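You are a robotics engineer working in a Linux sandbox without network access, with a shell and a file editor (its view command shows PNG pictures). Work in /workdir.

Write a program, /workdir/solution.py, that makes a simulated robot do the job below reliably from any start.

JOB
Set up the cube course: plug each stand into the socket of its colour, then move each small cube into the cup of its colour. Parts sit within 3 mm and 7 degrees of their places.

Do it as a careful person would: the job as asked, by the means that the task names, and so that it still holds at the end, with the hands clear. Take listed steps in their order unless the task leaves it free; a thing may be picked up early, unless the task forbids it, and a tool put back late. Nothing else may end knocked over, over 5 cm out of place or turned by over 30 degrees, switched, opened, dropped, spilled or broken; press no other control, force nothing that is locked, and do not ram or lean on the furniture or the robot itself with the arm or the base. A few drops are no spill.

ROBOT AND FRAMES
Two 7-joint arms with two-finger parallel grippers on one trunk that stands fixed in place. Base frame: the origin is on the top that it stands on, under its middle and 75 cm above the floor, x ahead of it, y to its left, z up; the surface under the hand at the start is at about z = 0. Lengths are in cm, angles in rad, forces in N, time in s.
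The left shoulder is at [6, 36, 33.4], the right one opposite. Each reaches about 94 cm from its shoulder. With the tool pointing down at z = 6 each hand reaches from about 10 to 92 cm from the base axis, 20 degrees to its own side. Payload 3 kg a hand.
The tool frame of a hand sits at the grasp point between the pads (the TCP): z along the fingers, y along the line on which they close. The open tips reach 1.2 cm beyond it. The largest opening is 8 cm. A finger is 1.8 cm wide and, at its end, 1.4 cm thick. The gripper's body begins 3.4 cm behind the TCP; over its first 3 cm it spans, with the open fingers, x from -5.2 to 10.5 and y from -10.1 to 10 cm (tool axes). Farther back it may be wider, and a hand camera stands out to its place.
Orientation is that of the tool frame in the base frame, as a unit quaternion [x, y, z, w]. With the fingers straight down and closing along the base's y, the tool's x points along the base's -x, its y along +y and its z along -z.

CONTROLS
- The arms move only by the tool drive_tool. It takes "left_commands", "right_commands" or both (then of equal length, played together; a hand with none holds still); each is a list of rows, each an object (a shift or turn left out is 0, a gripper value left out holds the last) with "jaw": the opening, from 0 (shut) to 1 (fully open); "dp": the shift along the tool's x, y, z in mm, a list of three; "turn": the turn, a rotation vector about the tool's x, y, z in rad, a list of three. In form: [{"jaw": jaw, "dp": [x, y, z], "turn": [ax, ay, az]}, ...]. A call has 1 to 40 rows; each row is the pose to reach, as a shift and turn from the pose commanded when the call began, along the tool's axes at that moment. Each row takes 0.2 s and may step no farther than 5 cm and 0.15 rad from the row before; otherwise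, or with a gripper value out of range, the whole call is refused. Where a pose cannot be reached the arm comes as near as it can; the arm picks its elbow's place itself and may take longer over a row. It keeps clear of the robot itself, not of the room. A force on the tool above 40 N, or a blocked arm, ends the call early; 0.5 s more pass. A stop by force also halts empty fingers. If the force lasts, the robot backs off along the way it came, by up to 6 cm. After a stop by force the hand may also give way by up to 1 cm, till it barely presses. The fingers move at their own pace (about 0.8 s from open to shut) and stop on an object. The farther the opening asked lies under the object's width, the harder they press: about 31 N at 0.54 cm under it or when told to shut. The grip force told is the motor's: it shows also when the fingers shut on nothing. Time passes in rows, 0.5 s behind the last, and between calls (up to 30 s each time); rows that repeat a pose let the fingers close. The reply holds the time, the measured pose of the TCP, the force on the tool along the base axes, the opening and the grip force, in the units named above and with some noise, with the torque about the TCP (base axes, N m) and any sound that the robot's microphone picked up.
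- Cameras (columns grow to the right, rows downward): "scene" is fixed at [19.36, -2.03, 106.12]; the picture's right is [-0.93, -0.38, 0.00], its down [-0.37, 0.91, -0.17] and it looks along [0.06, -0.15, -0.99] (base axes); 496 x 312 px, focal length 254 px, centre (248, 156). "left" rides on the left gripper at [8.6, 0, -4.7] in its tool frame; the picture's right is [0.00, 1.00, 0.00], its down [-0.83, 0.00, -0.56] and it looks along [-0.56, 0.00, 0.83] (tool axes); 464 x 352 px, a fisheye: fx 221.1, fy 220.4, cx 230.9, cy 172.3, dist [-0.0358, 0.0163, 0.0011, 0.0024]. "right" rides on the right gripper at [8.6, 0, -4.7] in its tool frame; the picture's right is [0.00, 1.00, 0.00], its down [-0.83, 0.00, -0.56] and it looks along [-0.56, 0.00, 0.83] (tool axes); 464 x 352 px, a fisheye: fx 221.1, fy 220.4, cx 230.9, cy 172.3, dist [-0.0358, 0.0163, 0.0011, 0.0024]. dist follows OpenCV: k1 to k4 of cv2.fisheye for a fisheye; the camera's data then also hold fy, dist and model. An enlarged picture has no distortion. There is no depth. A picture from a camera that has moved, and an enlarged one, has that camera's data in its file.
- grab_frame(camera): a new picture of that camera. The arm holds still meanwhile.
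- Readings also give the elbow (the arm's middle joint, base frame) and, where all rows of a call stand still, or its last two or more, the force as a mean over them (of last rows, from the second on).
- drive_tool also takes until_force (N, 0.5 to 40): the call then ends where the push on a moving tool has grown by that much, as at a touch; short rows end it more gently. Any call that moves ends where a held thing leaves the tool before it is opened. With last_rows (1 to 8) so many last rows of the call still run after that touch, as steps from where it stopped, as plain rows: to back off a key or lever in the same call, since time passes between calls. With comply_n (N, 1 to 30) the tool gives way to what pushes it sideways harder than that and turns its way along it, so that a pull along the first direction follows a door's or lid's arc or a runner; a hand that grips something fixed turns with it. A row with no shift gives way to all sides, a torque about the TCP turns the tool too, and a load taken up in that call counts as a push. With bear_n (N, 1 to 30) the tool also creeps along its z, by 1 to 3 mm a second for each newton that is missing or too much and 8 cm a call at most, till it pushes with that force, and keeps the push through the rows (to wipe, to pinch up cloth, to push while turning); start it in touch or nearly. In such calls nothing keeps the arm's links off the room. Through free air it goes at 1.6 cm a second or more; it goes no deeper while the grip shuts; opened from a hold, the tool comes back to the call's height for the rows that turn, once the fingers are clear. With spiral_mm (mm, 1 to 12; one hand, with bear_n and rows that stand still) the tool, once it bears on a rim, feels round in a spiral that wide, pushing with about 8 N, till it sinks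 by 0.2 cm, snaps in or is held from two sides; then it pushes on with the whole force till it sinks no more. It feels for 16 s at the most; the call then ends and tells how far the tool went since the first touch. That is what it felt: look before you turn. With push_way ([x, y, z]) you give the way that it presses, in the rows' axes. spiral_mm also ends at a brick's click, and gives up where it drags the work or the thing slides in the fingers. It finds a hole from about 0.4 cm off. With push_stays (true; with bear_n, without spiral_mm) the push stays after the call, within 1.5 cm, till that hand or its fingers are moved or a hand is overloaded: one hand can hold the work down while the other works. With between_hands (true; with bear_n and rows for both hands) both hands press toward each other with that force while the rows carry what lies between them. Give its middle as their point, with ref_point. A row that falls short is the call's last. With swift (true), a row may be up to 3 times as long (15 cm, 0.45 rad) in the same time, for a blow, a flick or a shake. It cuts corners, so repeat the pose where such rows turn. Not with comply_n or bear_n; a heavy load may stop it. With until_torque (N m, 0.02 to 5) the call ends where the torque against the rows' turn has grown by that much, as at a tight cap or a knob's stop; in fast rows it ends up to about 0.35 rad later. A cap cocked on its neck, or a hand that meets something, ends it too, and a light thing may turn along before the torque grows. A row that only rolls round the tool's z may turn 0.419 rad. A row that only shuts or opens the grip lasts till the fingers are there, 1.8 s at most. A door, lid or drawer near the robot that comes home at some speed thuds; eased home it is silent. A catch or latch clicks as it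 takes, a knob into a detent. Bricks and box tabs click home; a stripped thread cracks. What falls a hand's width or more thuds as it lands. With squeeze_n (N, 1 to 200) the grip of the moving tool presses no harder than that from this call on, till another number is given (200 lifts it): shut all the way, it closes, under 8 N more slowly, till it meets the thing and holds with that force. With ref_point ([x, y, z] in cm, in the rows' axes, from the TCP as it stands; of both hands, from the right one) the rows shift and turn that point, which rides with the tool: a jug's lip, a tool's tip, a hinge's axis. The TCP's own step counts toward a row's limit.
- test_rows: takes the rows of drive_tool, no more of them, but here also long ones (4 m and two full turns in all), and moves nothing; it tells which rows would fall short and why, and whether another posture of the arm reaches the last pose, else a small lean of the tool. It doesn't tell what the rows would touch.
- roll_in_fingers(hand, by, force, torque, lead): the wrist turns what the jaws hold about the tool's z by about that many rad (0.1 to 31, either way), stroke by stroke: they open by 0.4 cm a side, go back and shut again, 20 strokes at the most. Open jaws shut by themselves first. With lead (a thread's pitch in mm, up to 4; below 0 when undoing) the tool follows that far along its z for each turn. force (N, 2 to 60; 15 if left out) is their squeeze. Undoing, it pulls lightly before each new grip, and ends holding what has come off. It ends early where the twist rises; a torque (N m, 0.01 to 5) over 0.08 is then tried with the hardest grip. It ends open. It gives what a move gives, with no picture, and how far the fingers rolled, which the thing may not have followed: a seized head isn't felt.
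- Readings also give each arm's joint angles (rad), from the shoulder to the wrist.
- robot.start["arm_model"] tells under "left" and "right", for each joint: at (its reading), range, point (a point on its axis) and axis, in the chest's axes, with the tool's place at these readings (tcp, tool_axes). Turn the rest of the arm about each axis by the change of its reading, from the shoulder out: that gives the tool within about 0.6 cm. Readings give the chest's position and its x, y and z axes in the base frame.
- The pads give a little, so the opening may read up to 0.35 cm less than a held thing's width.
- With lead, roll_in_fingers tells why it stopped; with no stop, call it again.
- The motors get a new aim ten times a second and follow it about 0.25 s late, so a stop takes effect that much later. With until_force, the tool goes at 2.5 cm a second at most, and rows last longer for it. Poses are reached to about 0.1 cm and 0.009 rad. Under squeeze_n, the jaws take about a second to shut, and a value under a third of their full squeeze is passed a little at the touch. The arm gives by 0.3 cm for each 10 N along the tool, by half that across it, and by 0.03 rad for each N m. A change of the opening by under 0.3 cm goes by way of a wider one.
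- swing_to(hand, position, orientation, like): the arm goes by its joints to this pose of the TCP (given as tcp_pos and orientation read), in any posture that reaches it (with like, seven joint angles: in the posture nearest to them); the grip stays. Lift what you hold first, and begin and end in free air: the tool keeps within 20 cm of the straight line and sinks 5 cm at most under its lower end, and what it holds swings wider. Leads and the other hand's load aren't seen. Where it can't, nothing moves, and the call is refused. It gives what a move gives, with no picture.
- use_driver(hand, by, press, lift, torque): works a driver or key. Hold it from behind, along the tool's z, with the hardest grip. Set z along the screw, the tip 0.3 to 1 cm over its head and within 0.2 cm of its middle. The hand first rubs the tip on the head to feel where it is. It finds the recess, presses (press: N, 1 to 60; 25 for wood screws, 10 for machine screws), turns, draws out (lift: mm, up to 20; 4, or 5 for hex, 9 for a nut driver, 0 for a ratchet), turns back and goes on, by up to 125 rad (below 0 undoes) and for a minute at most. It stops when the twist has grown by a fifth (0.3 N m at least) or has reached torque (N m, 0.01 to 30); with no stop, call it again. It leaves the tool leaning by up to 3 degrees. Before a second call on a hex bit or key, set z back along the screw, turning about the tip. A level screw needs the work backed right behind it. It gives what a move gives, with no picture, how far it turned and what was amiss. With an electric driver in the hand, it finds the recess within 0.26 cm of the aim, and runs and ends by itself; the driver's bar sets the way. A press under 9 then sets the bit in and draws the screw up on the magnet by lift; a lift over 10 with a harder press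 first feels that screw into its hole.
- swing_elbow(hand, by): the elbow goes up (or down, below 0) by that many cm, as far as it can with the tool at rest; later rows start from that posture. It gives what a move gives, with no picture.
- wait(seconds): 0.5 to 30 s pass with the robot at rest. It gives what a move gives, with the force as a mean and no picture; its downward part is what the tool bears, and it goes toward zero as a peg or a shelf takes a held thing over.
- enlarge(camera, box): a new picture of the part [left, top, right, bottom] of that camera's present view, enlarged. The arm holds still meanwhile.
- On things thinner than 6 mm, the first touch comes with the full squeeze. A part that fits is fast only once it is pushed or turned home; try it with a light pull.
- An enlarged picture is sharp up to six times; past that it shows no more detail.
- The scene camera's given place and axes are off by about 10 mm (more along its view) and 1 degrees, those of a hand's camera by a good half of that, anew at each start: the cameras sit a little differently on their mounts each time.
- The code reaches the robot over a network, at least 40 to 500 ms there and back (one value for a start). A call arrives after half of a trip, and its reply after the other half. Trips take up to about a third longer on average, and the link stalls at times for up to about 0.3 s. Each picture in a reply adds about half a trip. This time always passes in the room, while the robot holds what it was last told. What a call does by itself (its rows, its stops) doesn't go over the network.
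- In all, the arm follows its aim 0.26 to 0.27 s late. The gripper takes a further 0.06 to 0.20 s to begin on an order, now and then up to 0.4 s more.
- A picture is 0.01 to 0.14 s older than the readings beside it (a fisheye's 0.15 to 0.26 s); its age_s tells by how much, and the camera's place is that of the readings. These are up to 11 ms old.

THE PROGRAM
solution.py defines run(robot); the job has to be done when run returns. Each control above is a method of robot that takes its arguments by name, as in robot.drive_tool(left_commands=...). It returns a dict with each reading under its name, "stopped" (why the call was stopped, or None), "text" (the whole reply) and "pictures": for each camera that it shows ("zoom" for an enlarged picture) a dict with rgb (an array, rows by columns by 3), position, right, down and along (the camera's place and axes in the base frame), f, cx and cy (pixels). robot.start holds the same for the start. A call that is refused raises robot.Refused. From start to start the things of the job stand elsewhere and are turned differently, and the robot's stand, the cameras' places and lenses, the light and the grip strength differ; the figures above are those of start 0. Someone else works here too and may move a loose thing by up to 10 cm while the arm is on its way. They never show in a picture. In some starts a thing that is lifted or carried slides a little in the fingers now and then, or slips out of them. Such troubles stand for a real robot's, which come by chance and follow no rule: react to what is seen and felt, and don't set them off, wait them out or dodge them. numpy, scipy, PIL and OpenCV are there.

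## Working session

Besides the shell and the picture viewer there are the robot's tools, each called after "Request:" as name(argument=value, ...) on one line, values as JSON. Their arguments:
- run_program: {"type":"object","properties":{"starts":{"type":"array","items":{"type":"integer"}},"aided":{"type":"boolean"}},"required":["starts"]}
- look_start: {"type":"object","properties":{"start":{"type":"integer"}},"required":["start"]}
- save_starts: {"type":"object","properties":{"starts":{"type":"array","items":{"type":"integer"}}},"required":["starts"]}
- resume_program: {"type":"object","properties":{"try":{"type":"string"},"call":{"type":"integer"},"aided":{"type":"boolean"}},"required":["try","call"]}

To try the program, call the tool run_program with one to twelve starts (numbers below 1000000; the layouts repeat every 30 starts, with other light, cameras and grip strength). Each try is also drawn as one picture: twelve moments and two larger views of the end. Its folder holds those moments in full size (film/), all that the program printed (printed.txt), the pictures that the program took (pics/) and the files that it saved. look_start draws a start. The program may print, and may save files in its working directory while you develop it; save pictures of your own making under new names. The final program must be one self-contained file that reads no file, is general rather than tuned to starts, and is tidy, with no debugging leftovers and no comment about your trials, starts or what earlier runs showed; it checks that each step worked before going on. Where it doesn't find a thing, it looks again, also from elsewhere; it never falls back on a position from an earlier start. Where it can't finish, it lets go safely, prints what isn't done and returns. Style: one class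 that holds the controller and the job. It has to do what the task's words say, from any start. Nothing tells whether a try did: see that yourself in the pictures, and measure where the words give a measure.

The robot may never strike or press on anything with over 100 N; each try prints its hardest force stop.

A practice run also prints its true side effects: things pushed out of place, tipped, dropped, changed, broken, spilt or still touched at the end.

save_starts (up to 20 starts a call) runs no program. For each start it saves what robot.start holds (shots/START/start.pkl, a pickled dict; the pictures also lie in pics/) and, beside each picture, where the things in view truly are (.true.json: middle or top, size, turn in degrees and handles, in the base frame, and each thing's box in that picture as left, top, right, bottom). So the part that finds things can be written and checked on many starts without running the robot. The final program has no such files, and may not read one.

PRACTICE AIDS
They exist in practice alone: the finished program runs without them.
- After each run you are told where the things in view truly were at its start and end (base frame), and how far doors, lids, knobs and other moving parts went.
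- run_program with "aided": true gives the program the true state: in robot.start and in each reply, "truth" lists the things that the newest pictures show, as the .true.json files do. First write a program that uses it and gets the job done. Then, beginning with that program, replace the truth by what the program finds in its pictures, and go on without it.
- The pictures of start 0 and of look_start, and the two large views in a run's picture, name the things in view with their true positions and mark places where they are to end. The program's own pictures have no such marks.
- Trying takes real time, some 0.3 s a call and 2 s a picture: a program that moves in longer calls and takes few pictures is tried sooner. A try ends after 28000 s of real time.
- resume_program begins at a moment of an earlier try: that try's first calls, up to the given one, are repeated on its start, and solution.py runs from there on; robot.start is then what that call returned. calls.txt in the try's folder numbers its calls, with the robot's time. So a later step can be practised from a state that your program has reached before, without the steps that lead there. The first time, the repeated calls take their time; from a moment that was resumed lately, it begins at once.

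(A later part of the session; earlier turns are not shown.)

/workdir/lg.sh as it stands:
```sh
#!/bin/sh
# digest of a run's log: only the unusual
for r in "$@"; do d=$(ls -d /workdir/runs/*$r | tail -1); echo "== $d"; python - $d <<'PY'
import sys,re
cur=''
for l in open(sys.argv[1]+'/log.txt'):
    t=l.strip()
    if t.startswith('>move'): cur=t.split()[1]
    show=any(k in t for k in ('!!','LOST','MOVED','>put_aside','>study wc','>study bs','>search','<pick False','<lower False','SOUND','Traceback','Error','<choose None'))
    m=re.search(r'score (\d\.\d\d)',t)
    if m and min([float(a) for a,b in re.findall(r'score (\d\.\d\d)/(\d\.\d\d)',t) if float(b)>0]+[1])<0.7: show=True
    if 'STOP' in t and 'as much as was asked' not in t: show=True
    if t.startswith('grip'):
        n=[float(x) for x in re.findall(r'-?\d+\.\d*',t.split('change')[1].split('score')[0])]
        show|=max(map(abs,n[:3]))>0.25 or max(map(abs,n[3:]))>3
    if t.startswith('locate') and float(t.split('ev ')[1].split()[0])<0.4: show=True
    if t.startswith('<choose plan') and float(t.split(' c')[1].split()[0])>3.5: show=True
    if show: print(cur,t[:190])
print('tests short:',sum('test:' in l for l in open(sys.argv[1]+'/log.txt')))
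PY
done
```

Request:
run_program(starts=[100,102,104,105,106,107,109,111])

```text
start 100: the program ran to its end; ended at 656 s after 385 calls; force stops 0; side effects: none; picture: runs/018_start100/film.png
truly, at the start (base frame, cm): small cube middle [52.6, -25.6, 2.0], turned -47.0 degrees; cube stand middle [41.0, -9.1, 2.4], turned -116.0 degrees; small cube middle [59.2, -53.3, 2.0], turned 98.0 degrees; cube stand middle [43.5, -21.3, 4.8], turned -90.0 degrees; small blue cube middle [42.5, 19.4, 2.3], turned 58.0 degrees; cube stand middle [43.5, -27.7, 3.6], turned -180.0 degrees; small cube middle [47.5, -42.7, 2.0], turned 133.0 degrees; cube stand middle [43.5, -34.1, 4.2], turned 0.0 degrees; small cube middle [50.8, -50.1, 2.0], turned -83.0 degrees; cube tray middle [32.0, -45.0, 1.0], turned -86.0 degrees; parts scale middle [32.5, -66.5, 0.9], turned -90.0 degrees; stand holder middle [43.5, -24.5, 0.7], turned -90.0 degrees; white jumper wire middle [52.1, -2.1, 0.3]; black jumper wire middle [52.3, -2.0, 0.3]; four-way jumper socket middle [60.7, -0.5, 0.3], turned -10.0 degrees; spare ribbon cable middle [51.5, -1.2, 0.3]
truly, at the end (base frame, cm): small cube middle [24.7, -30.1, 3.4], turned -90.0 degrees; cube stand middle [24.6, -14.9, 3.6], turned -90.0 degrees; small cube middle [24.6, -14.9, 7.0], turned -180.0 degrees; cube stand middle [29.1, -22.5, 5.4], turned -90.0 degrees; small blue cube middle [29.1, -22.5, 10.6], turned 0.0 degrees; cube stand middle [33.4, -14.9, 4.2], turned -90.0 degrees; small cube middle [33.5, -14.8, 8.2], turned 180.0 degrees; cube stand middle [33.4, -30.1, 4.8], turned -90.0 degrees; small cube middle [33.5, -30.1, 9.4], turned -90.0 degrees; four-way jumper plug middle [44.5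, -7.0, 0.1], turned -121.0 degrees; jumper pin middle [46.6, -7.4, 0.1], turned -101.0 degrees; jumper pin middle [47.3, -8.9, 0.1], turned -86.0 degrees; spare ribbon cable middle [51.5, -1.2, 0.3]; white jumper wire middle [52.1, -2.1, 0.3]; black jumper wire middle [52.3, -2.0, 0.3]; mini screwdriver middle [36.0, 13.1, 0.6], turned -106.0 degrees
truly, parts that move: parts scale tare button slides from 0 (shut) to 2 (open) mm: -0 at the start, -0 to -0 on the way, -0 at the end; coarse current knob turns from 0 (shut) to 270 (open) degrees: 27 at the start, 27 to 27 on the way, 27 at the end; coarse voltage knob turns from 0 (shut) to 270 (open) degrees: 40.5 at the start, 40.5 to 40.5 on the way, 40.5 at the end; fine current knob turns from 0 (shut) to 270 (open) degrees: 185 at the start, 185 to 185 on the way, 185 at the end; test key slides from 0 (shut) to 2 (open) mm: -0 at the start, -0 to -0 on the way, -0 at the end
SETUP invert ('red', 'stand')
SETUP result [58.47  5.33  0.53] y-90.1 t19.9 tilt 160
t 655 real 1147 cpu 74 views 85 attempts [1, 1, 1, 2, 1, 1, 1, 1, 1]

start 102: the program ran to its end; ended at 1320 s after 479 calls; force stops 0; side effects: none; picture: runs/018_start102/film.png
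truly, at the start (base frame, cm): small cube middle [43.7, -53.6, 2.0], turned -149.0 degrees; cube stand middle [45.3, -14.4, 3.0], turned -2.0 degrees; small cube middle [56.1, -44.0, 2.0], turned 95.0 degrees; cube stand middle [45.1, -20.8, 4.8], turned -92.0 degrees; small blue cube middle [38.3, -0.1, 2.2], turned -20.0 degrees; cube stand middle [44.9, -27.2, 3.6], turned 178.0 degrees; small cube middle [54.4, -50.5, 2.0], turned -89.0 degrees; cube stand middle [44.7, -33.6, 4.2], turned -2.0 degrees; small cube middle [54.8, -16.8, 2.0], turned 37.0 degrees; white jumper wire middle [52.1, -2.1, 0.3]; black jumper wire middle [52.3, -2.0, 0.3]; spare ribbon cable middle [51.5, -1.2, 0.3]; four-way jumper socket middle [60.7, -0.5, 0.3], turned -10.0 degrees; four-way jumper plug middle [44.5, -7.0, 0.1], turned -121.0 degrees; cube tray middle [32.0, -45.0, 1.0], turned -86.0 degrees; parts scale middle [32.5, -66.5, 0.9], turned -90.0 degrees
truly, at the end (base frame, cm): small cube middle [24.5, -30.1, 3.4], turned -180.0 degrees; cube stand middle [24.6, -14.9, 3.6], turned 90.0 degrees; small cube middle [24.6, -14.9, 7.0], turned -180.0 degrees; cube stand middle [29.0, -22.5, 5.4], turned -90.0 degrees; small blue cube middle [29.0, -22.4, 10.6], turned 0.0 degrees; cube stand middle [33.4, -14.9, 4.2], turned -90.0 degrees; small cube middle [34.1, -21.7, 3.2], turned -172.0 degrees; cube stand middle [33.4, -30.1, 4.8], turned -90.0 degrees; small cube middle [33.5, -30.1, 9.4], turned 0.0 degrees; four-way jumper plug middle [44.5, -7.0, 0.1], turned -121.0 degrees; spare ribbon cable middle [51.5, -1.2, 0.3]; white jumper wire middle [52.1, -2.1, 0.3]; black jumper wire middle [52.3, -2.0, 0.3]; mini screwdriver middle [36.0, 13.1, 0.6], turned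 -106.0 degrees; near silicone mat middle [36.8, 11.3, 0.2], turned -88.0 degrees; four-way jumper socket middle [60.7, -0.5, 0.3], turned -10.0 degrees
truly, parts that move: parts scale tare button slides from 0 (shut) to 2 (open) mm: -0 at the start, -0 to -0 on the way, -0 at the end; coarse current knob turns from 0 (shut) to 270 (open) degrees: 27 at the start, 27 to 27 on the way, 27 at the end; coarse voltage knob turns from 0 (shut) to 270 (open) degrees: 40.5 at the start, 40.5 to 40.5 on the way, 40.5 at the end; fine current knob turns from 0 (shut) to 270 (open) degrees: 185 at the start, 185 to 185 on the way, 185 at the end; test key slides from 0 (shut) to 2 (open) mm: -0 at the start, -0 to -0 on the way, -0 at the end
SETUP on plate ('green', 'cube')
Setback: there is no way to take the green cube.
Setback: there is no way to take the green cube.
Setback: there is no way to take the green cube.
Setback: there is no way to take the green cube.
Setback: there is no way to take the green cube.
Setback: there is no way to take the green cube.
Setback: there is no way to take the green cube.
Setback: there is no way to take the green cube.
Setback: there is no way to take the green cube.
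Setback: there is no way to take the green cube.
Setback: there is no way to take the green cube.
Setback: there is no way to take the green cube.
Setback: there is no way to take the green cube.
Setback: there is no way to take the green cube.
Not done: the green cube is not in its place.
t 1320 real 2525 cpu 642 views 114 attempts [1, 1, 1, 1, 2, 1, 14, 1, 1]

start 104: the program ran to its end; ended at 1281 s after 480 calls; force stops 0; side effects: none; picture: runs/018_start104/film.png
truly, at the start (base frame, cm): small cube middle [56.9, -48.3, 2.0], turned -79.0 degrees; cube stand middle [36.1, -6.5, 2.4], turned 3.0 degrees; small cube middle [46.2, -4.7, 2.0], turned 162.0 degrees; cube stand middle [37.9, -16.5, 4.8], turned -90.0 degrees; small blue cube middle [36.2, 4.2, 2.3], turned -64.0 degrees; cube stand middle [37.8, -22.9, 3.6], turned 180.0 degrees; small cube middle [41.2, -45.2, 2.0], turned -38.0 degrees; cube stand middle [37.8, -29.3, 4.2], turned 0.0 degrees; small cube middle [49.4, -42.3, 2.0], turned -62.0 degrees; link wire middle [70.2, -9.9, 1.7]; four-way jumper socket middle [55.7, 4.5, 0.3], turned -10.0 degrees; pliers middle [49.7, -62.7, 0.8], turned -30.0 degrees; parts scale middle [27.5, -61.5, 0.9], turned -90.0 degrees; white jumper wire middle [47.1, 2.9, 0.3]; jumper pin middle [42.3, -3.9, 0.1], turned -86.0 degrees; black jumper wire middle [47.3, 3.0, 0.3]
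truly, at the end (base frame, cm): small cube middle [19.6, -25.0, 3.4], turned 0.0 degrees; cube stand middle [19.6, -9.9, 3.6], turned 90.0 degrees; small cube middle [19.6, -9.8, 7.0], turned -180.0 degrees; cube stand middle [24.0, -17.5, 5.4], turned -90.0 degrees; small blue cube middle [29.0, -16.0, 3.2], turned -171.0 degrees; cube stand middle [28.4, -9.9, 4.2], turned -90.0 degrees; small cube middle [28.4, -9.9, 8.2], turned 0.0 degrees; cube stand middle [28.5, -25.1, 4.8], turned -90.0 degrees; small cube middle [28.5, -25.1, 9.4], turned -90.0 degrees; jumper pin middle [42.3, -3.9, 0.1], turned -86.0 degrees; jumper pin middle [41.6, -2.4, 0.1], turned -101.0 degrees; four-way jumper plug middle [39.5, -2.0, 0.1], turned -121.0 degrees; white jumper wire middle [47.1, 2.9, 0.3]; black jumper wire middle [47.3, 3.0, 0.3]; spare ribbon cable middle [46.5, 3.8, 0.3]; jumper socket middle [55.6, 2.7, 0.4], turned -34.0 degrees
truly, parts that move: parts scale tare button slides from 0 (shut) to 2 (open) mm: -0 at the start, -0 to -0 on the way, -0 at the end; coarse current knob turns from 0 (shut) to 270 (open) degrees: 27 at the start, 27 to 27 on the way, 27 at the end; coarse voltage knob turns from 0 (shut) to 270 (open) degrees: 40.5 at the start, 40.5 to 40.5 on the way, 40.5 at the end; fine current knob turns from 0 (shut) to 270 (open) degrees: 185 at the start, 185 to 185 on the way, 185 at the end; fine voltage knob turns from 0 (shut) to 270 (open) degrees: 94.5 at the start, 94.5 to 94.5 on the way, 94.5 at the end; test key slides from 0 (shut) to 2 (open) mm: -0 at the start, -0 to -0 on the way, -0 at the end; tester contact slides from 0 (shut) to 3 (open) mm: -0 at the start, -0 to -0 on the way, -0 at the end
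SETUP on plate ('blue', 'cube')
Setback: there is no way to take the blue cube.
Setback: there is no way to take the blue cube.
Setback: there is no way to take the blue cube.
Setback: there is no way to take the blue cube.
Setback: there is no way to take the blue cube.
Setback: there is no way to take the blue cube.
Setback: there is no way to take the blue cube.
Setback: there is no way to take the blue cube.
Setback: there is no way to take the blue cube.
Setback: there is no way to take the blue cube.
Setback: there is no way to take the blue cube.
Setback: there is no way to take the blue cube.
Setback: there is no way to take the blue cube.
Setback: there is no way to take the blue cube.
Not done: the blue cube is not in its place.
t 1281 real 2464 cpu 632 views 114 attempts [1, 1, 1, 1, 2, 1, 1, 1, 14]

start 105: the program ran to its end; ended at 761 s after 402 calls; force stops 0; side effects: none; picture: runs/018_start105/film.png
truly, at the start (base frame, cm): small cube middle [45.7, -48.6, 2.0], turned 20.0 degrees; cube stand middle [33.5, -2.2, 2.4], turned -7.0 degrees; small cube middle [54.3, -50.9, 2.0], turned -167.0 degrees; cube stand middle [42.7, -14.3, 4.8], turned -89.0 degrees; small blue cube middle [30.1, 15.8, 2.2], turned 94.0 degrees; cube stand middle [42.8, -20.7, 3.6], turned -179.0 degrees; small cube middle [43.3, -38.2, 2.0], turned -132.0 degrees; cube stand middle [42.8, -27.1, 4.2], turned 1.0 degrees; small cube middle [52.1, -36.3, 2.0], turned 79.0 degrees; link wire middle [75.2, -9.9, 1.7]; marker pen middle [63.0, -26.0, 0.9], turned -65.0 degrees; four-way jumper socket middle [60.7, 4.5, 0.3], turned -10.0 degrees; jumper pin middle [47.3, -3.9, 0.1], turned -86.0 degrees; white jumper wire middle [52.1, 2.9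, 0.3]; black jumper wire middle [52.3, 3.0, 0.3]; jumper pin middle [46.6, -2.4, 0.1], turned -101.0 degrees
truly, at the end (base frame, cm): small cube middle [24.6, -25.0, 3.4], turned 0.0 degrees; cube stand middle [24.7, -9.9, 3.6], turned -90.0 degrees; small cube middle [24.6, -9.9, 7.0], turned -90.0 degrees; cube stand middle [29.0, -17.5, 5.4], turned -90.0 degrees; small blue cube middle [29.0, -17.4, 10.6], turned 90.0 degrees; cube stand middle [33.4, -9.9, 4.2], turned -90.0 degrees; small cube middle [33.4, -9.9, 8.2], turned -90.0 degrees; cube stand middle [33.4, -25.1, 4.8], turned -90.0 degrees; small cube middle [33.5, -25.1, 9.4], turned 0.0 degrees; four-way jumper plug middle [44.5, -2.0, 0.1], turned -121.0 degrees; jumper pin middle [46.6, -2.4, 0.1], turned -101.0 degrees; jumper pin middle [47.3, -3.9, 0.1], turned -86.0 degrees; white jumper wire middle [52.1, 2.9, 0.3]; spare ribbon cable middle [51.5, 3.8, 0.3]; stand holder middle [42.8, -17.5, 0.7], turned -90.0 degrees; black jumper wire middle [52.3, 3.0, 0.3]
truly, parts that move: parts scale tare button slides from 0 (shut) to 2 (open) mm: -0 at the start, -0 to -0 on the way, -0 at the end; test key slides from 0 (shut) to 2 (open) mm: -0 at the start, -0 to -0 on the way, -0 at the end; fine current knob turns from 0 (shut) to 270 (open) degrees: 185 at the start, 185 to 185 on the way, 185 at the end
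SETUP invert ('blue', 'stand')
SETUP failed RuntimeError('the blue stand is not between the fingers')
Setback: the blue stand did not go into its place.
Setback: the blue stand is not between the fingers.
t 761 real 1360 cpu 67 views 76 attempts [4, 1, 1, 1, 2, 1, 1, 1, 1]

start 106: the program ran to its end; ended at 1261 s after 454 calls; force stops 0; side effects: none; picture: runs/018_start106/film.png
truly, at the start (base frame, cm): small cube middle [37.2, -40.3, 2.0], turned 177.0 degrees; cube stand middle [38.9, -10.3, 3.0], turned -3.0 degrees; small cube middle [48.1, -36.4, 2.0], turned 154.0 degrees; cube stand middle [38.6, -16.7, 4.8], turned -93.0 degrees; small blue cube middle [30.2, 3.1, 2.2], turned 67.0 degrees; cube stand middle [38.2, -23.1, 3.6], turned 177.0 degrees; small cube middle [46.1, -9.7, 2.0], turned 114.0 degrees; cube stand middle [37.8, -29.5, 4.2], turned -3.0 degrees; small cube middle [49.1, -51.0, 2.0], turned -44.0 degrees; cube tray middle [27.0, -40.0, 1.0], turned -86.0 degrees; parts scale middle [27.5, -61.5, 0.9], turned -90.0 degrees; pliers middle [49.7, -62.7, 0.8], turned -30.0 degrees; link wire middle [70.2, -9.9, 1.7]; four-way jumper socket middle [55.7, 4.5, 0.3], turned -10.0 degrees; penlight cell middle [60.1, -40.0, 0.7], turned -85.0 degrees; parts scale tare button middle [18.9, -67.0, 1.9], slid to -0.0 (shut 0.0, open 0.2)
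truly, at the end (base frame, cm): small cube middle [19.6, -25.1, 3.4], turned -180.0 degrees; cube stand middle [19.6, -9.9, 3.6], turned 89.0 degrees; small cube middle [19.6, -9.9, 7.0], turned 180.0 degrees; cube stand middle [24.0, -17.5, 5.4], turned -90.0 degrees; small blue cube middle [23.9, -17.5, 10.6], turned 90.0 degrees; cube stand middle [28.4, -10.0, 4.2], turned -90.0 degrees; small cube middle [28.4, -10.0, 8.2], turned 90.0 degrees; cube stand middle [28.4, -25.1, 4.8], turned -90.0 degrees; small cube middle [29.1, -18.4, 3.2], turned -82.0 degrees; jumper pin middle [42.3, -3.9, 0.1], turned -86.0 degrees; four-way jumper plug middle [39.5, -2.0, 0.1], turned -121.0 degrees; white jumper wire middle [47.1, 2.9, 0.3]; black jumper wire middle [47.3, 3.0, 0.3]; spare ribbon cable middle [46.5, 3.8, 0.3]; stand holder middle [38.4, -19.9, 0.7], turned -93.0 degrees; four-way jumper socket middle [55.7, 4.5, 0.3], turned -10.0 degrees
truly, parts that move: parts scale tare button slides from 0 (shut) to 2 (open) mm: -0 at the start, -0 to -0 on the way, -0 at the end; fine current knob turns from 0 (shut) to 270 (open) degrees: 185 at the start, 185 to 185 on the way, 185 at the end; test key slides from 0 (shut) to 2 (open) mm: -0 at the start, -0 to -0 on the way, -0 at the end; tester contact slides from 0 (shut) to 3 (open) mm: -0 at the start, -0 to -0 on the way, -0 at the end
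SETUP on plate ('yellow', 'cube')
Setback: there is no way to take the yellow cube.
Setback: there is no way to take the yellow cube.
Setback: there is no way to take the yellow cube.
Setback: there is no way to take the yellow cube.
Setback: there is no way to take the yellow cube.
Setback: there is no way to take the yellow cube.
Setback: there is no way to take the yellow cube.
Setback: there is no way to take the yellow cube.
Setback: there is no way to take the yellow cube.
Setback: there is no way to take the yellow cube.
Setback: there is no way to take the yellow cube.
Setback: there is no way to take the yellow cube.
Setback: there is no way to take the yellow cube.
Setback: there is no way to take the yellow cube.
Not done: the yellow cube is not in its place.
t 1261 real 2374 cpu 595 views 110 attempts [1, 1, 1, 1, 1, 1, 1, 14, 1]

start 107: the program ran to its end; ended at 641 s after 395 calls; force stops 0; side effects: none; picture: runs/018_start107/film.png
truly, at the start (base frame, cm): small cube middle [48.0, -46.0, 2.0], turned 59.0 degrees; cube stand middle [37.4, -8.5, 3.0], turned -3.0 degrees; small cube middle [48.4, -10.2, 2.0], turned 19.0 degrees; cube stand middle [37.0, -14.9, 4.8], turned -93.0 degrees; small blue cube middle [31.2, 1.9, 2.3], turned -112.0 degrees; cube stand middle [36.7, -21.3, 3.6], turned 177.0 degrees; small cube middle [42.6, -38.7, 2.0], turned 108.0 degrees; cube stand middle [36.3, -27.7, 4.2], turned -3.0 degrees; small cube middle [47.4, -22.3, 2.0], turned 123.0 degrees; link wire middle [70.2, -9.9, 1.7]; four-way jumper socket middle [55.7, 4.5, 0.3], turned -10.0 degrees; white jumper wire middle [47.1, 2.9, 0.3]; black jumper wire middle [47.3, 3.0, 0.3]; spare ribbon cable middle [46.5, 3.8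, 0.3]; jumper pin middle [42.3, -3.9, 0.1], turned -86.0 degrees; four-way jumper plug middle [39.5, -2.0, 0.1], turned -121.0 degrees
truly, at the end (base frame, cm): small cube middle [19.6, -25.0, 3.4], turned 90.0 degrees; cube stand middle [19.5, -9.9, 3.6], turned 90.0 degrees; small cube middle [19.6, -9.9, 7.0], turned 0.0 degrees; cube stand middle [23.9, -17.4, 5.4], turned -90.0 degrees; small blue cube middle [24.0, -17.5, 10.6], turned -89.0 degrees; cube stand middle [28.2, -9.8, 4.2], turned -90.0 degrees; small cube middle [28.3, -9.7, 8.2], turned -180.0 degrees; cube stand middle [28.3, -25.0, 4.8], turned -90.0 degrees; small cube middle [28.3, -24.9, 9.4], turned 90.0 degrees; jumper pin middle [42.3, -3.9, 0.1], turned -86.0 degrees; jumper pin middle [41.6, -2.4, 0.1], turned -101.0 degrees; four-way jumper plug middle [39.5, -2.0, 0.1], turned -121.0 degrees; white jumper wire middle [47.1, 2.9, 0.3]; black jumper wire middle [47.3, 3.0, 0.3]; spare ribbon cable middle [46.5, 3.8, 0.3]; stand holder middle [36.8, -18.1, 0.7], turned -93.0 degrees
truly, parts that move: parts scale tare button slides from 0 (shut) to 2 (open) mm: -0 at the start, -0 to -0 on the way, -0 at the end; coarse current knob turns from 0 (shut) to 270 (open) degrees: 27 at the start, 27 to 27 on the way, 27 at the end; coarse voltage knob turns from 0 (shut) to 270 (open) degrees: 40.5 at the start, 40.5 to 40.5 on the way, 40.5 at the end; fine current knob turns from 0 (shut) to 270 (open) degrees: 185 at the start, 185 to 185 on the way, 185 at the end; fine voltage knob turns from 0 (shut) to 270 (open) degrees: 94.5 at the start, 94.5 to 94.5 on the way, 94.5 at the end; test key slides from 0 (shut) to 2 (open) mm: -0 at the start, -0 to -0 on the way, -0 at the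 end
SETUP invert ('yellow', 'stand')
SETUP result [58.42  7.36  0.43] y-90.3 t1.7 tilt 178
t 641 real 1127 cpu 82 views 78 attempts [1, 3, 1, 1, 2, 1, 1, 1, 1]

start 109: the program ran to its end; ended at 1374 s after 523 calls; force stops 0; side effects: none; picture: runs/018_start109/film.png
truly, at the start (base frame, cm): small cube middle [66.3, -47.7, 2.0], turned 26.0 degrees; cube stand middle [39.9, -9.7, 3.0], turned -5.0 degrees; small cube middle [39.0, -43.4, 2.0], turned 82.0 degrees; cube stand middle [39.3, -16.0, 4.8], turned -95.0 degrees; small blue cube middle [16.7, 5.0, 2.2], turned -152.0 degrees; cube stand middle [38.6, -22.4, 3.6], turned 175.0 degrees; small cube middle [50.6, -52.3, 2.0], turned 22.0 degrees; cube stand middle [38.0, -28.8, 4.2], turned -5.0 degrees; small cube middle [49.3, -30.6, 2.0], turned 131.0 degrees; white jumper wire middle [47.1, 2.9, 0.3]; black jumper wire middle [47.3, 3.0, 0.3]; four-way jumper plug middle [39.5, -2.0, 0.1], turned -121.0 degrees; spare ribbon cable middle [46.5, 3.8, 0.3]; four-way jumper socket middle [55.7, 4.5, 0.3], turned -10.0 degrees; stand holder middle [38.9, -19.2, 0.7], turned -95.0 degrees; link wire middle [70.2, -9.9, 1.7]
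truly, at the end (base frame, cm): small cube middle [19.6, -25.1, 3.4], turned 89.0 degrees; cube stand middle [19.6, -9.9, 3.6], turned -90.0 degrees; small cube middle [19.6, -9.8, 7.0], turned 180.0 degrees; cube stand middle [24.0, -17.5, 5.4], turned -90.0 degrees; small blue cube middle [29.0, -16.0, 3.2], turned 98.0 degrees; cube stand middle [28.4, -9.9, 4.2], turned -90.0 degrees; small cube middle [28.5, -9.9, 8.2], turned 90.0 degrees; cube stand middle [28.4, -25.1, 4.8], turned -90.0 degrees; small cube middle [28.4, -25.0, 9.4], turned 90.0 degrees; jumper pin middle [42.3, -3.9, 0.1], turned -86.0 degrees; jumper pin middle [41.6, -2.4, 0.1], turned -101.0 degrees; four-way jumper plug middle [39.5, -2.0, 0.1], turned -121.0 degrees; white jumper wire middle [47.1, 2.9, 0.3]; black jumper wire middle [47.3, 3.0, 0.3]; spare ribbon cable middle [46.5, 3.8, 0.3]; stand holder middle [38.9, -19.2, 0.7], turned -96.0 degrees
truly, parts that move: parts scale tare button slides from 0 (shut) to 2 (open) mm: -0 at the start, -0 to -0 on the way, -0 at the end; coarse current knob turns from 0 (shut) to 270 (open) degrees: 27 at the start, 27 to 27 on the way, 27 at the end; coarse voltage knob turns from 0 (shut) to 270 (open) degrees: 40.5 at the start, 40.5 to 40.5 on the way, 40.5 at the end; fine current knob turns from 0 (shut) to 270 (open) degrees: 185 at the start, 185 to 185 on the way, 185 at the end; fine voltage knob turns from 0 (shut) to 270 (open) degrees: 94.5 at the start, 94.5 to 94.5 on the way, 94.5 at the end; test key slides from 0 (shut) to 2 (open) mm: -0 at the start, -0 to -0 on the way, -0 at the end; tester contact slides from 0 (shut) to 3 (open) mm: -0 at the start, -0 to -0 on the way, -0 at the end
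SETUP on plate ('blue', 'cube')
Setback: the red stand is not between the fingers.
Setback: there is no way to take the blue cube.
Setback: there is no way to take the blue cube.
Setback: there is no way to take the blue cube.
Setback: there is no way to take the blue cube.
Setback: there is no way to take the blue cube.
Setback: there is no way to take the blue cube.
Setback: there is no way to take the blue cube.
Setback: there is no way to take the blue cube.
Setback: there is no way to take the blue cube.
Setback: there is no way to take the blue cube.
Setback: there is no way to take the blue cube.
Setback: there is no way to take the blue cube.
Setback: there is no way to take the blue cube.
Setback: there is no way to take the blue cube.
Not done: the blue cube is not in its place.
t 1374 real 2595 cpu 624 views 120 attempts [1, 1, 1, 3, 2, 1, 1, 1, 14]

start 111: the program ran to its end; ended at 654 s after 323 calls; force stops 0; side effects: none; picture: runs/018_start111/film.png
truly, at the start (base frame, cm): small cube middle [53.7, -48.3, 2.0], turned -94.0 degrees; cube stand middle [38.2, -9.4, 3.0], turned 2.0 degrees; small cube middle [50.2, -37.2, 2.0], turned 73.0 degrees; cube stand middle [38.5, -15.8, 4.8], turned -88.0 degrees; small blue cube middle [30.1, 15.7, 2.3], turned 140.0 degrees; cube stand middle [38.7, -22.2, 3.6], turned -178.0 degrees; small cube middle [46.5, -21.1, 2.0], turned 130.0 degrees; cube stand middle [38.9, -28.6, 4.2], turned 2.0 degrees; small cube middle [39.9, -44.3, 2.0], turned 102.0 degrees; four-way jumper socket middle [55.7, 4.5, 0.3], turned -10.0 degrees; cube tray middle [27.0, -40.0, 1.0], turned -86.0 degrees; link wire middle [70.2, -9.9, 1.7]; white jumper wire middle [47.1, 2.9, 0.3];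 black jumper wire middle [47.3, 3.0, 0.3]; spare ribbon cable middle [46.5, 3.8, 0.3]; jumper pin middle [42.3, -3.9, 0.1], turned -86.0 degrees
truly, at the end (base frame, cm): small cube middle [19.6, -25.1, 3.4], turned 0.0 degrees; cube stand middle [19.6, -9.9, 3.6], turned 90.0 degrees; small cube middle [19.6, -9.9, 7.0], turned 90.0 degrees; cube stand middle [24.0, -17.5, 5.4], turned -90.0 degrees; small blue cube middle [24.0, -17.6, 10.6], turned -180.0 degrees; cube stand middle [28.4, -9.9, 4.2], turned -90.0 degrees; small cube middle [28.5, -9.9, 8.2], turned 180.0 degrees; cube stand middle [28.4, -25.1, 4.8], turned 90.0 degrees; small cube middle [28.5, -25.1, 9.4], turned 90.0 degrees; jumper pin middle [42.3, -3.9, 0.1], turned -86.0 degrees; jumper pin middle [41.6, -2.4, 0.1], turned -101.0 degrees; four-way jumper plug middle [39.5, -2.0, 0.1], turned -121.0 degrees; white jumper wire middle [47.1, 2.9, 0.3]; black jumper wire middle [47.3, 3.0, 0.3]; spare ribbon cable middle [46.5, 3.8, 0.3]; stand holder middle [38.6, -19.0, 0.7], turned -88.0 degrees
truly, parts that move: parts scale tare button slides from 0 (shut) to 2 (open) mm: -0 at the start, -0 to -0 on the way, -0 at the end; test key slides from 0 (shut) to 2 (open) mm: -0 at the start, -0 to -0 on the way, -0 at the end
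SETUP invert ('green', 'stand')
SETUP failed AttributeError("'NoneType' object has no attribute 'name'")
Setback: the green stand is not between the fingers.
t 654 real 1080 cpu 75 views 67 attempts [1, 1, 2, 1, 2, 1, 1, 1, 1]
```

```bash
cd /workdir && grep -E "FAIL|failed" /tmp/a.txt /tmp/b.txt; grep -n -m1 -B22 -A40 ">dig_out" runs/018_start102/log.txt | cut -c1-200 | grep -v "drive t[0-9]*  \["; grep END runs/018_start102/log.txt
```

```text
/tmp/a.txt:failed 0 of 100
/tmp/b.txt:failed 0 of 150
318-  #232 LOOK view50 f213
319-  grip [ 0.41 -0.02 -0.47] change [ 0.04 -0.02 -0.02] [-0.05  0.58  0.12] score 0.94/0.75  | base [ 0.05 -0.11 -0.  ] 0.02 score 0.91/0.60
320-  >lower [ 24.63 -14.78   8.47] y90.1 t19.4 1.00 0.00
322-   #234 drive t419 {'until_force': 5} [ 24.72 -14.84   9.89] y90.1 t19.2 F [0.2, -0.3, 0.5] w 3.94 j3 0.52  
323-   #235 drive t420 {'until_force': 6} [ 24.61 -14.78   9.9 ] y90.1 t19.2 F [0.2, -0.3, -0.3] w 3.94 j3 0.52  
324-   #236 drive t422 {'until_force': 12} [ 24.67 -14.77   8.37] y90.5 t19.4 F [0.8, 0.0, 0.7] w 3.94 j3 0.52 STOP stopped in row 2 (right hand): the force on the tool changed by as much as was asked
325-  <lower True
326-  >release [ 24.65 -15.01   9.06] y90.0 t0.0
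329-   #239 LOOK view51 f285
330-   track rc  [ 24.66 -15.01   9.03] y90.4 t0.1 moved [ 0.01 -0.   -0.05] 0.4 score 0.96/0.60 
331->move gc
332- >choose <generator object cheapest at 
333- >put_aside gc
334-  >resting_places gc
336-   #242 LOOK view52 f255
337-  <resting_places [16]
338-  >choose <generator object cheapest at 
339- <put_aside False
340: >dig_out gc
341-  >put_aside bs
342-   >resting_places bs
344-    #245 LOOK view53 f259
345-   <resting_places [144]
346-   >choose <generator object cheapest at 
347-    #246 swing t460  [ 33.94 -83.52  36.68] y-1.1 t4.8 F [1.0, -0.1, -0.9] w 8.0 j3 -1.34  
348-    #247 swing t463  [41.63 -4.51 31.4 ] y-77.2 t5.1 F [0.5, -0.3, -0.2] w 5.34 j3 -0.01  
349-   <choose plan(left c1.6 drop0.00 grip[ 0.    0.   -0.35] pick [ 29.   -22.49   9.31] y-90.0 t0.0 place [58.    6.75  8.01] y-90.0 t0.0)
350-   >pick plan(left c1.6 drop0.00 grip[ 0.    0.   -0.35] pick [ 29.   -22.49   9.31] y-90.0 t0.0 place [58.    6.75  8.01] y-90.0 t0.0)
352-    #250 LOOK view54 f309
353-    track bs  [ 28.99 -22.48   9.63] y0.0 t0.3 moved [-0.01  0.01 -0.03] 0.3 score 0.98/0.68 
354-   <pick False
355-  >put_aside gc
356-   >resting_places gc
358-    #253 LOOK view55 f244
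359-   <resting_places [16]
360-   >choose <generator object cheapest at 
361-  <put_aside False
362-  !! RuntimeError('there is no way to take the green cube')
363- !! RuntimeError('there is no way to take the green cube')
364->recover
367->move gc
368- >choose <generator object cheapest at 
369- >put_aside gc
370-  >resting_places gc
372-   #258 LOOK view56 f245
373-  <resting_places [16]
374-  >choose <generator object cheapest at 
375- <put_aside False
376- >dig_out gc
377-  >put_aside bs
378-   >resting_places bs
380-    #261 LOOK view57 f248
END cp [ 29.   -22.49   0.06] y0.0 t0.0
END bs [ 29.   -22.49   9.66] y0.0 t0.0
END ys [ 33.4  -30.09   8.46] y0.0 t0.0
END gs [ 33.4  -14.89   7.26] y0.0 t0.0
END rs [ 24.6  -14.89   6.06] y-180.0 t0.0
END wc [ 24.6  -30.09   5.46] y0.0 t0.0
END rc [ 24.6  -14.89   9.06] y90.0 t0.0
END gc [ 34.06 -21.64   5.29] y8.3 t0.4
END yc [ 33.4  -30.09  11.46] y0.0 t0.0
END bc [ 29.   -22.49  12.66] y90.0 t0.0
```

```bash
cd /workdir && ./lg.sh 018_start100 018_start107 018_start105 018_start111 | cut -c1-200 | uniq
```

```text
== /workdir/runs/018_start100
 locate bc [5, 6, 10, 11] ev 0.26 [42.59 19.51  4.08] y59.8 t0.2 0.9s
 >search bc
 locate bc [6, 10, 11, 12] ev 0.26 [42.59 19.51  4.08] y59.8 t0.2 0.3s
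 locate bc [10, 11, 12, 13] ev 0.00 None 0.2s
 locate bc [11, 12, 13, 14] ev 0.00 None 0.1s
 locate bc [12, 13, 14, 15] ev 0.00 None 0.2s
 locate bc [13, 14, 15, 16] ev 0.00 None 0.1s
 locate bc [14, 15, 16, 17] ev 0.00 None 1.0s
 locate bc [15, 16, 17, 18] ev 0.12 [42.48 19.91  4.13] y61.9 t0.1 1.1s
 locate bc [16, 17, 18, 19] ev 0.12 [42.48 19.91  4.13] y61.9 t0.1 0.9s
 <choose plan(left c6.4 drop0.00 grip[-0.35 -0.   -0.26] pick [41.09 -9.    4.3 ] y-115.9 t29.9 place [33.    0.76  3.27] y-90.0 t35.0)
 <choose plan(left c11.2 drop0.00 grip[-3.28 -0.    1.33] pick [33.07  3.54  2.64] y-90.1 t29.0 place [58.5   6.16  4.28] y-90.0 t60.0)
 locate bc [34, 35, 39, 40] ev 0.25 [42.56 19.44  4.07] y59.8 t0.2 0.4s
 >search bc
 locate bc [35, 39, 40, 41] ev 0.25 [42.56 19.44  4.07] y59.8 t0.2 0.3s
 locate bc [39, 40, 41, 42] ev 0.00 None 0.2s
 locate bc [40, 41, 42, 43] ev 0.00 None 0.2s
 locate bc [41, 42, 43, 44] ev 0.00 None 0.2s
 locate bc [42, 43, 44, 45] ev 0.00 None 0.3s
 locate bc [43, 44, 45, 46] ev 0.00 None 0.8s
 locate bc [44, 45, 46, 47] ev 0.19 [42.5  19.6   4.08] y61.4 t0.1 1.0s
 locate bc [45, 46, 47, 48] ev 0.19 [42.5  19.6   4.08] y61.4 t0.1 1.2s
rs >put_aside rs
rs <choose plan(left c35.7 drop0.00 grip[-2.18 -0.    3.46] pick [58.47  5.3   4.2 ] y-89.5 t35.1 place [64.75 -7.39  4.24] y-90.0 t25.0)
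rs grip [-2.2   0.01  3.45] change [-0.03  0.01  0.  ] [ 0.38 -0.49 -0.01] score 0.99/0.58 [ 0.82 -0.82] | base [ 0.13 -0.04 -0.01] 0.57 score 0.43/0.20
rs track rs LOST [ 64.78 -10.16   2.04] y-0.0 t60.0 moved [0.03 0.67 0.  ] 0.0 score 0.38/1.00 [ 0.05 -0.05]
rs locate rs [53] ev 0.35 [ 64.79 -10.57   2.67] y-179.9 t73.9 0.2s
rs <choose plan(right c10.0 drop0.00 grip[ 0.57  0.   -0.05] pick [ 64.79 -10.01   2.8 ] y90.1 t18.9 place [ 24.6  -14.6    5.53] y90.0 t55.0)
rc <choose plan(right c4.6 drop0.00 grip[ 0.31  0.   -0.5 ] pick [ 59.16 -53.32   3.53] y7.8 t20.0 place [ 24.6  -14.77   8.46] y90.0 t20.0)
tests short: 0
== /workdir/runs/018_start107
 <choose plan(right c7.0 drop0.00 grip[0.96 0.   0.09] pick [ 36.34 -26.8    7.4 ] y86.8 t29.9 place [62.75 -7.53  4.74] y90.0 t35.0)
 track ys  [62.78 -7.79  3.04] y90.0 t66.3 moved [ 0.03  0.47 -1.09] 1.3 score 0.65/1.00 [0. 0.]
 <choose plan(left c15.9 drop0.00 grip[-5.04  0.    0.61] pick [62.77 -2.82  2.  ] y-89.9 t18.7 place [58.5   7.98  5.8 ] y-90.0 t75.0)
 grip [-4.95  0.02  0.69] change [ 0.08  0.02 -0.04] [ 0.   8.5 -0.6] score 0.99/0.33 [ 0.86 -0.86] | base [0. 0. 0.] 0.00 score 0.00/0.00
 track ys LOST [58.37  7.21  0.79] y89.5 t20.0 moved [-0.13 -0.06 -0.  ] 0.5 score 0.56/0.99 [-0.67  0.67]
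 locate ys [20] ev 0.20 [58.4   7.33  0.51] y-90.2 t0.5 1.3s
 >search ys
ys >put_aside ys
ys <choose plan(right c35.6 drop0.00 grip[ 3.1  -0.    5.72] pick [58.19  7.13  6.8 ] y90.3 t29.4 place [62.   -3.32  5.43] y90.0 t30.0)
ys track ys LOST [61.94 -8.61  2.04] y-89.9 t60.0 moved [-0.06  0.26 -0.  ] 0.1 score 0.13/1.00 [ 0.63 -0.63]
ys locate ys [37] ev 0.37 [61.9  -7.74  2.68] y-93.9 t77.4 1.1s
ys >put_aside ys
ys <choose plan(right c9.3 drop0.00 grip[ 0.61  0.   -0.  ] pick [61.94 -7.17  2.86] y85.9 t17.4 place [54.75 -2.95  6.63] y90.0 t60.0)
wc >put_aside wc
wc <choose plan(left c4.3 drop0.00 grip[-0.69 -0.    0.47] pick [62.84 -3.95  4.4 ] y-89.7 t9.3 place [ 19.58 -24.31   5.79] y-90.0 t10.0)
tests short: 0
== /workdir/runs/018_start105
 locate bc [5, 6, 10, 11] ev 0.32 [29.98 15.74  4.44] y3.8 t0.1 0.4s
 <choose plan(right c6.8 drop0.00 grip[-0.24 -0.   -0.31] pick [ 42.71 -14.48   8.51] y91.0 t19.9 place [55.25 -8.33  4.48] y90.0 t45.0)
 #52 drive t111  [ 47.93 -11.6   12.77] y89.9 t7.7 F [-1.7, 0.8, -0.3] w 0.0 j3 0.09 STOP stopped in row 9 (right hand): the held thing left the tool; the commanded pose is now the
 !! RuntimeError('the blue stand is not between the fingers')
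 locate bc [19, 20, 24, 25] ev 0.38 [29.96 15.76  4.46] y3.9 t0.0 0.3s
bs <choose plan(right c13.2 drop0.00 grip[ 0.9  -0.    0.77] pick [38.86 -9.07  4.34] y-56.9 t15.0 place [ 29.01 -16.45   9.07] y90.1 t70.0)
bs grip [ 0.73 -0.05  0.78] change [-0.15 -0.05  0.06] [ 0.07  3.28 -0.06] score 0.97/0.77  | base [-0.02 -0.07 -0.  ] 0.16 score 0.95/0.11
bs <lower False
bs !! RuntimeError('the blue stand did not go into its place')
bs grip [ 0.9  -0.06  0.72] change [ 0.12 -0.01 -0.05] [-0.12 -3.66  0.03] score 0.98/0.88  | base [-0.04  0.01  0.  ] 0.25 score 0.83/0.15
bs track bs LOST [ 54.39 -13.26   8.43] y-89.6 t0.3 moved [-0.34 -0.5   0.  ] 0.4 score 0.00/1.00
bs locate bs [37] ev 0.38 [ 51.96 -17.5    2.59] y113.9 t79.0 0.4s
bs <pick False
bs <choose plan(left c12.8 drop0.00 grip[ 1.2  -0.    1.28] pick [ 52.31 -18.29   4.12] y-66.3 t14.0 place [ 30.68 -17.48   9.1 ] y0.1 t65.0)
bs #189 drive t347  [ 52.31 -18.34  10.2 ] y-65.7 t13.8 F [-0.3, -0.4, 0.7] w 0.01 j3 -0.01 STOP stopped in row 4 (left hand): the held thing left the tool; the commanded pose is now the
bs !! RuntimeError('the blue stand is not between the fingers')
bs >search bs
bs locate bs [39] ev 0.31 [ 50.55 -13.04   2.63] y96.3 t81.3 1.0s
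bs <choose plan(left c10.6 drop0.00 grip[ 0.96 -0.    0.61] pick [ 50.63 -13.7    3.54] y-84.4 t21.4 place [ 28.01 -17.48   9.13] y-179.9 t60.0)
rs grip [ 0.71  0.05 -0.08] change [0.04 0.05 0.2 ] [ 0.04 -3.58 -0.25] score 0.98/0.82 [ 0.27 -0.27] | base [-0.01 -0.04 -0.  ] 0.08 score 0.89/0.35
wc >put_aside wc
tests short: 2
== /workdir/runs/018_start111
 locate bc [5, 6, 10, 11] ev 0.37 [29.92 15.6   4.47] y50.9 t0.4 0.6s
 <choose plan(right c8.1 drop0.00 grip[-0.81 -0.   -0.22] pick [ 38.68 -23.01   6.19] y92.1 t9.8 place [51.25 -9.17  3.96] y90.0 t55.0)
 !! AttributeError("'NoneType' object has no attribute 'name'")
 locate bc [22, 23, 27, 28] ev 0.38 [29.92 15.62  4.47] y50.9 t0.4 0.3s
gs >put_aside gs
gs <choose plan(right c8.2 drop0.00 grip[-0.97  0.    0.18] pick [51.3  -9.31  3.23] y89.9 t38.4 place [62.75 -5.65  5.55] y89.9 t35.0)
gs #121 drive t256  [61.08 -6.26 11.49] y89.9 t24.1 F [-0.3, -0.7, 0.4] w 0.01 j3 0.76 STOP stopped in row 16 (right hand): the held thing left the tool; the commanded pose is now th
gs !! RuntimeError('the green stand is not between the fingers')
gs >search gs
gs locate gs [31] ev 0.34 [57.32  0.05  2.61] y-98.3 t73.4 0.8s
gs <choose plan(right c10.4 drop0.00 grip[-1.52 -0.    0.29] pick [57.21 -0.73  3.93] y81.6 t48.4 place [29.91 -9.9   6.88] y179.9 t25.0)
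wc >put_aside wc
wc <choose plan(left c4.3 drop0.00 grip[-0.69 -0.    0.47] pick [50.33 -8.54  4.33] y-90.2 t9.6 place [ 19.59 -24.33   5.8 ] y-90.1 t10.0)
yc <choose plan(right c4.9 drop0.00 grip[ 0.97  0.   -0.26] pick [ 40.7  -44.04   3.42] y12.3 t20.0 place [ 29.21 -25.1   10.89] y-0.1 t20.0)
tests short: 1
```

```bash
cd /workdir && grep -n -A150 -m1 "c13.2 drop0.00" runs/018_start105/log.txt | cut -c1-215 | grep -E "grip \[.*change|lower|until_force': (12|3|5)|release|track|hover_over plan|!!" | head -70
```

```text
113-  track bs  [38.32 -8.52  3.37] y128.4 t83.8 moved [-0.08  0.03 -0.01] 0.3 score 0.99/1.00 
115-  #101 drive t212 {'until_force': 5} [38.64 -9.15  4.37] y-56.8 t14.8 F [0.7, 0.2, 0.1] w 5.97 j3 -0.11  
123-  <hover_over plan(right c10.0 drop0.00 grip[ 0.88 -0.    0.72] pick - place [ 29.01 -16.5    9.08] y90.1 t69.7)
125-  grip [ 0.73 -0.05  0.78] change [-0.15 -0.05  0.06] [ 0.07  3.28 -0.06] score 0.97/0.77  | base [-0.02 -0.07 -0.  ] 0.16 score 0.95/0.11
126-  >lower [ 28.95 -16.54   9.3 ] y89.8 t66.4 1.40 0.00
128-   #110 drive t232 {'until_force': 5} [ 28.93 -16.56  11.2 ] y89.7 t66.5 F [0.8, 0.5, 0.4] w 4.73 j3 0.06  
129-   #111 drive t234 {'until_force': 12} [ 28.96 -16.57  10.55] y89.7 t66.5 F [0.2, 0.2, 0.7] w 4.73 j3 0.06 STOP stopped in row 1 (right hand): the force on the tool changed by as much as was asked; the  
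130-  <lower False
134-  <hover_over plan(right c9.3 drop0.00 grip[ 0.73 -0.05  0.78] pick - place [ 28.96 -16.47   9.3 ] y90.0 t66.4)
136-  grip [ 0.71 -0.06  0.78] change [-0.01 -0.01  0.  ] [-0.03  0.36  0.18] score 0.96/0.79  | base [-0.04 -0.06  0.  ] 0.01 score 0.88/0.13
137-  >lower [ 28.9  -16.53   9.32] y90.2 t66.0 1.40 0.00
139-   #117 drive t241 {'until_force': 5} [ 28.87 -16.52  11.11] y90.5 t66.2 F [0.0, -0.5, -0.9] w 4.73 j3 0.07  
140-   #118 drive t243 {'until_force': 12} [ 28.89 -16.48  10.56] y90.0 t66.4 F [0.5, 0.0, 1.6] w 4.73 j3 0.07 STOP stopped in row 1 (right hand): the force on the tool changed by as much as was asked; the  
141-  <lower False
145-  <hover_over plan(right c9.2 drop0.00 grip[ 0.71 -0.06  0.78] pick - place [ 28.95 -16.47   9.32] y90.2 t66.0)
147-  grip [ 0.72 -0.07  0.77] change [ 0.01 -0.01 -0.01] [-0.07  0.43  0.02] score 0.89/0.83  | base [-0.07 -0.02  0.01] 0.02 score 0.78/0.15
148-  >lower [ 28.95 -16.42   9.32] y90.3 t65.6 1.40 0.00
150-   #124 drive t250 {'until_force': 5} [ 28.99 -16.47  11.1 ] y90.3 t65.2 F [0.1, -0.5, -0.9] w 4.73 j3 0.08  
151-   #125 drive t252 {'until_force': 12} [ 28.99 -16.41  10.54] y90.1 t65.5 F [0.4, -0.7, 1.4] w 4.73 j3 0.08 STOP stopped in row 1 (right hand): the force on the tool changed by as much as was asked; the  
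152-  <lower False
156-  <hover_over plan(right c9.1 drop0.00 grip[ 0.72 -0.07  0.77] pick - place [ 28.94 -16.48   9.31] y90.2 t65.6)
158-  grip [ 0.75 -0.05  0.76] change [ 0.03  0.02 -0.01] [ 0.13 -0.36 -0.32] score 0.93/0.80  | base [-0.03 -0.02  0.01] 0.12 score 0.74/0.19
159-  >lower [ 28.86 -16.58   9.3 ] y89.7 t65.9 1.40 0.00
161-   #131 drive t260 {'until_force': 5} [ 28.88 -16.72  11.18] y89.4 t66.3 F [0.3, -0.7, -1.2] w 4.73 j3 0.09  
163-   #133 drive t263 {'until_force': 12} [ 28.87 -16.52  10.51] y89.8 t65.7 F [0.3, -0.3, 1.9] w 4.73 j3 0.09 STOP stopped in row 1 (right hand): the force on the tool changed by as much as was asked; the  
164-  <lower False
168-  <hover_over plan(right c9.2 drop0.00 grip[ 0.75 -0.05  0.76] pick - place [ 28.97 -16.48   9.28] y89.8 t65.9)
170-  grip [ 0.74 -0.05  0.78] change [-0.   -0.    0.02] [ 0.   -0.53  0.23] score 0.96/0.78  | base [-0.04 -0.03  0.  ] 0.08 score 0.80/0.15
171-  >lower [ 29.   -16.58   9.29] y90.0 t66.5 1.40 0.00
173-   #139 drive t270 {'until_force': 5} [ 29.06 -16.53  11.11] y89.8 t66.5 F [-0.3, 0.0, 0.0] w 4.73 j3 0.10  
175-   #141 drive t273 {'until_force': 12} [ 29.02 -16.59  10.53] y90.3 t66.5 F [0.4, 0.1, 1.9] w 4.73 j3 0.10 STOP stopped in row 1 (right hand): the force on the tool changed by as much as was asked; the  
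176-  <lower False
180-  <hover_over plan(right c9.3 drop0.00 grip[ 0.74 -0.05  0.78] pick - place [ 28.96 -16.47   9.28] y90.1 t66.5)
182-  grip [ 0.74 -0.04  0.79] change [-0.01  0.    0.01] [-0.01 -0.04  0.01] score 0.95/0.79  | base [-0.06 -0.06  0.01] 0.01 score 0.77/0.15
183-  >lower [ 28.82 -16.44   9.3 ] y90.1 t66.5 1.40 0.00
185-   #147 drive t280 {'until_force': 5} [ 28.91 -16.5   11.18] y90.0 t66.3 F [0.1, 0.4, -0.8] w 4.73 j3 0.11  
187-   #149 drive t283 {'until_force': 12} [ 28.85 -16.45  10.51] y89.9 t66.5 F [0.1, 0.4, 0.2] w 4.73 j3 0.11 STOP stopped in row 1 (right hand): the force on the tool changed by as much as was asked; the  
188-  <lower False
192-  <hover_over plan(right c9.3 drop0.00 grip[ 0.74 -0.04  0.79] pick - place [ 28.96 -16.46   9.29] y90.1 t66.5)
194-  grip [ 0.78 -0.05  0.76] change [ 0.04 -0.   -0.03] [-0.02  0.17  0.03] score 0.96/0.79  | base [-0.06 -0.04  0.01] 0.04 score 0.81/0.14
195-  >lower [ 28.9  -16.51   9.25] y90.2 t66.3 1.40 0.00
197-   #155 drive t291 {'until_force': 5} [ 28.89 -16.42  11.05] y90.5 t66.5 F [0.7, 0.0, 0.0] w 4.73 j3 0.12  
201-   #159 drive t297 {'until_force': 12} [ 28.89 -16.48  10.49] y90.1 t66.8 F [0.0, 0.1, 2.0] w 4.73 j3 0.12 STOP stopped in row 1 (right hand): the force on the tool changed by as much as was asked; the  
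202-  <lower False
204-  !! RuntimeError('the blue stand did not go into its place')
205- !! RuntimeError('the blue stand did not go into its place')
214-  <hover_over plan(right c9.3 drop0.00 grip[ 0.78 -0.05  0.76] pick - place [ 54.7  -11.74   7.95] y90.1 t66.3)
216-  grip [ 0.9  -0.06  0.72] change [ 0.12 -0.01 -0.05] [-0.12 -3.66  0.03] score 0.98/0.88  | base [-0.04  0.01  0.  ] 0.25 score 0.83/0.15
217-  >lower [ 54.68 -11.77   7.76] y90.2 t70.0 0.00 0.00
219-   #168 drive t313 {'until_force': 5} [ 54.69 -11.78   8.11] y90.1 t70.2 F [0.1, 0.1, -0.5] w 4.73 j3 -0.11  
220-   #169 drive t314 {'until_force': 3} [ 54.71 -11.74   7.89] y90.1 t70.2 F [0.0, -0.4, 0.5] w 4.73 j3 -0.11 STOP stopped in row 1 (right hand): the force on the tool changed by as much as was asked; the  
221-  >release [ 54.75 -12.75   8.36] y-89.9 t0.0
225-   track bs  [ 54.73 -12.76   8.43] y-90.0 t0.3 moved [-0.02 -0.01  0.05] 0.3 score 0.99/1.00 
236-  track bs LOST [ 54.39 -13.26   8.43] y-89.6 t0.3 moved [-0.34 -0.5   0.  ] 0.4 score 0.00/1.00 
247-  track bs  [ 51.9  -17.52   2.62] y114.1 t79.2 moved [-0.06 -0.01  0.04] 0.4 score 1.00/1.00 
249-  #187 drive t342 {'until_force': 5} [ 52.37 -18.32   4.24] y-65.8 t14.1 F [0.0, 0.3, -0.2] w 5.99 j3 0.03  
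253-  !! RuntimeError('the blue stand is not between the fingers')
254- !! RuntimeError('the blue stand is not between the fingers')
```

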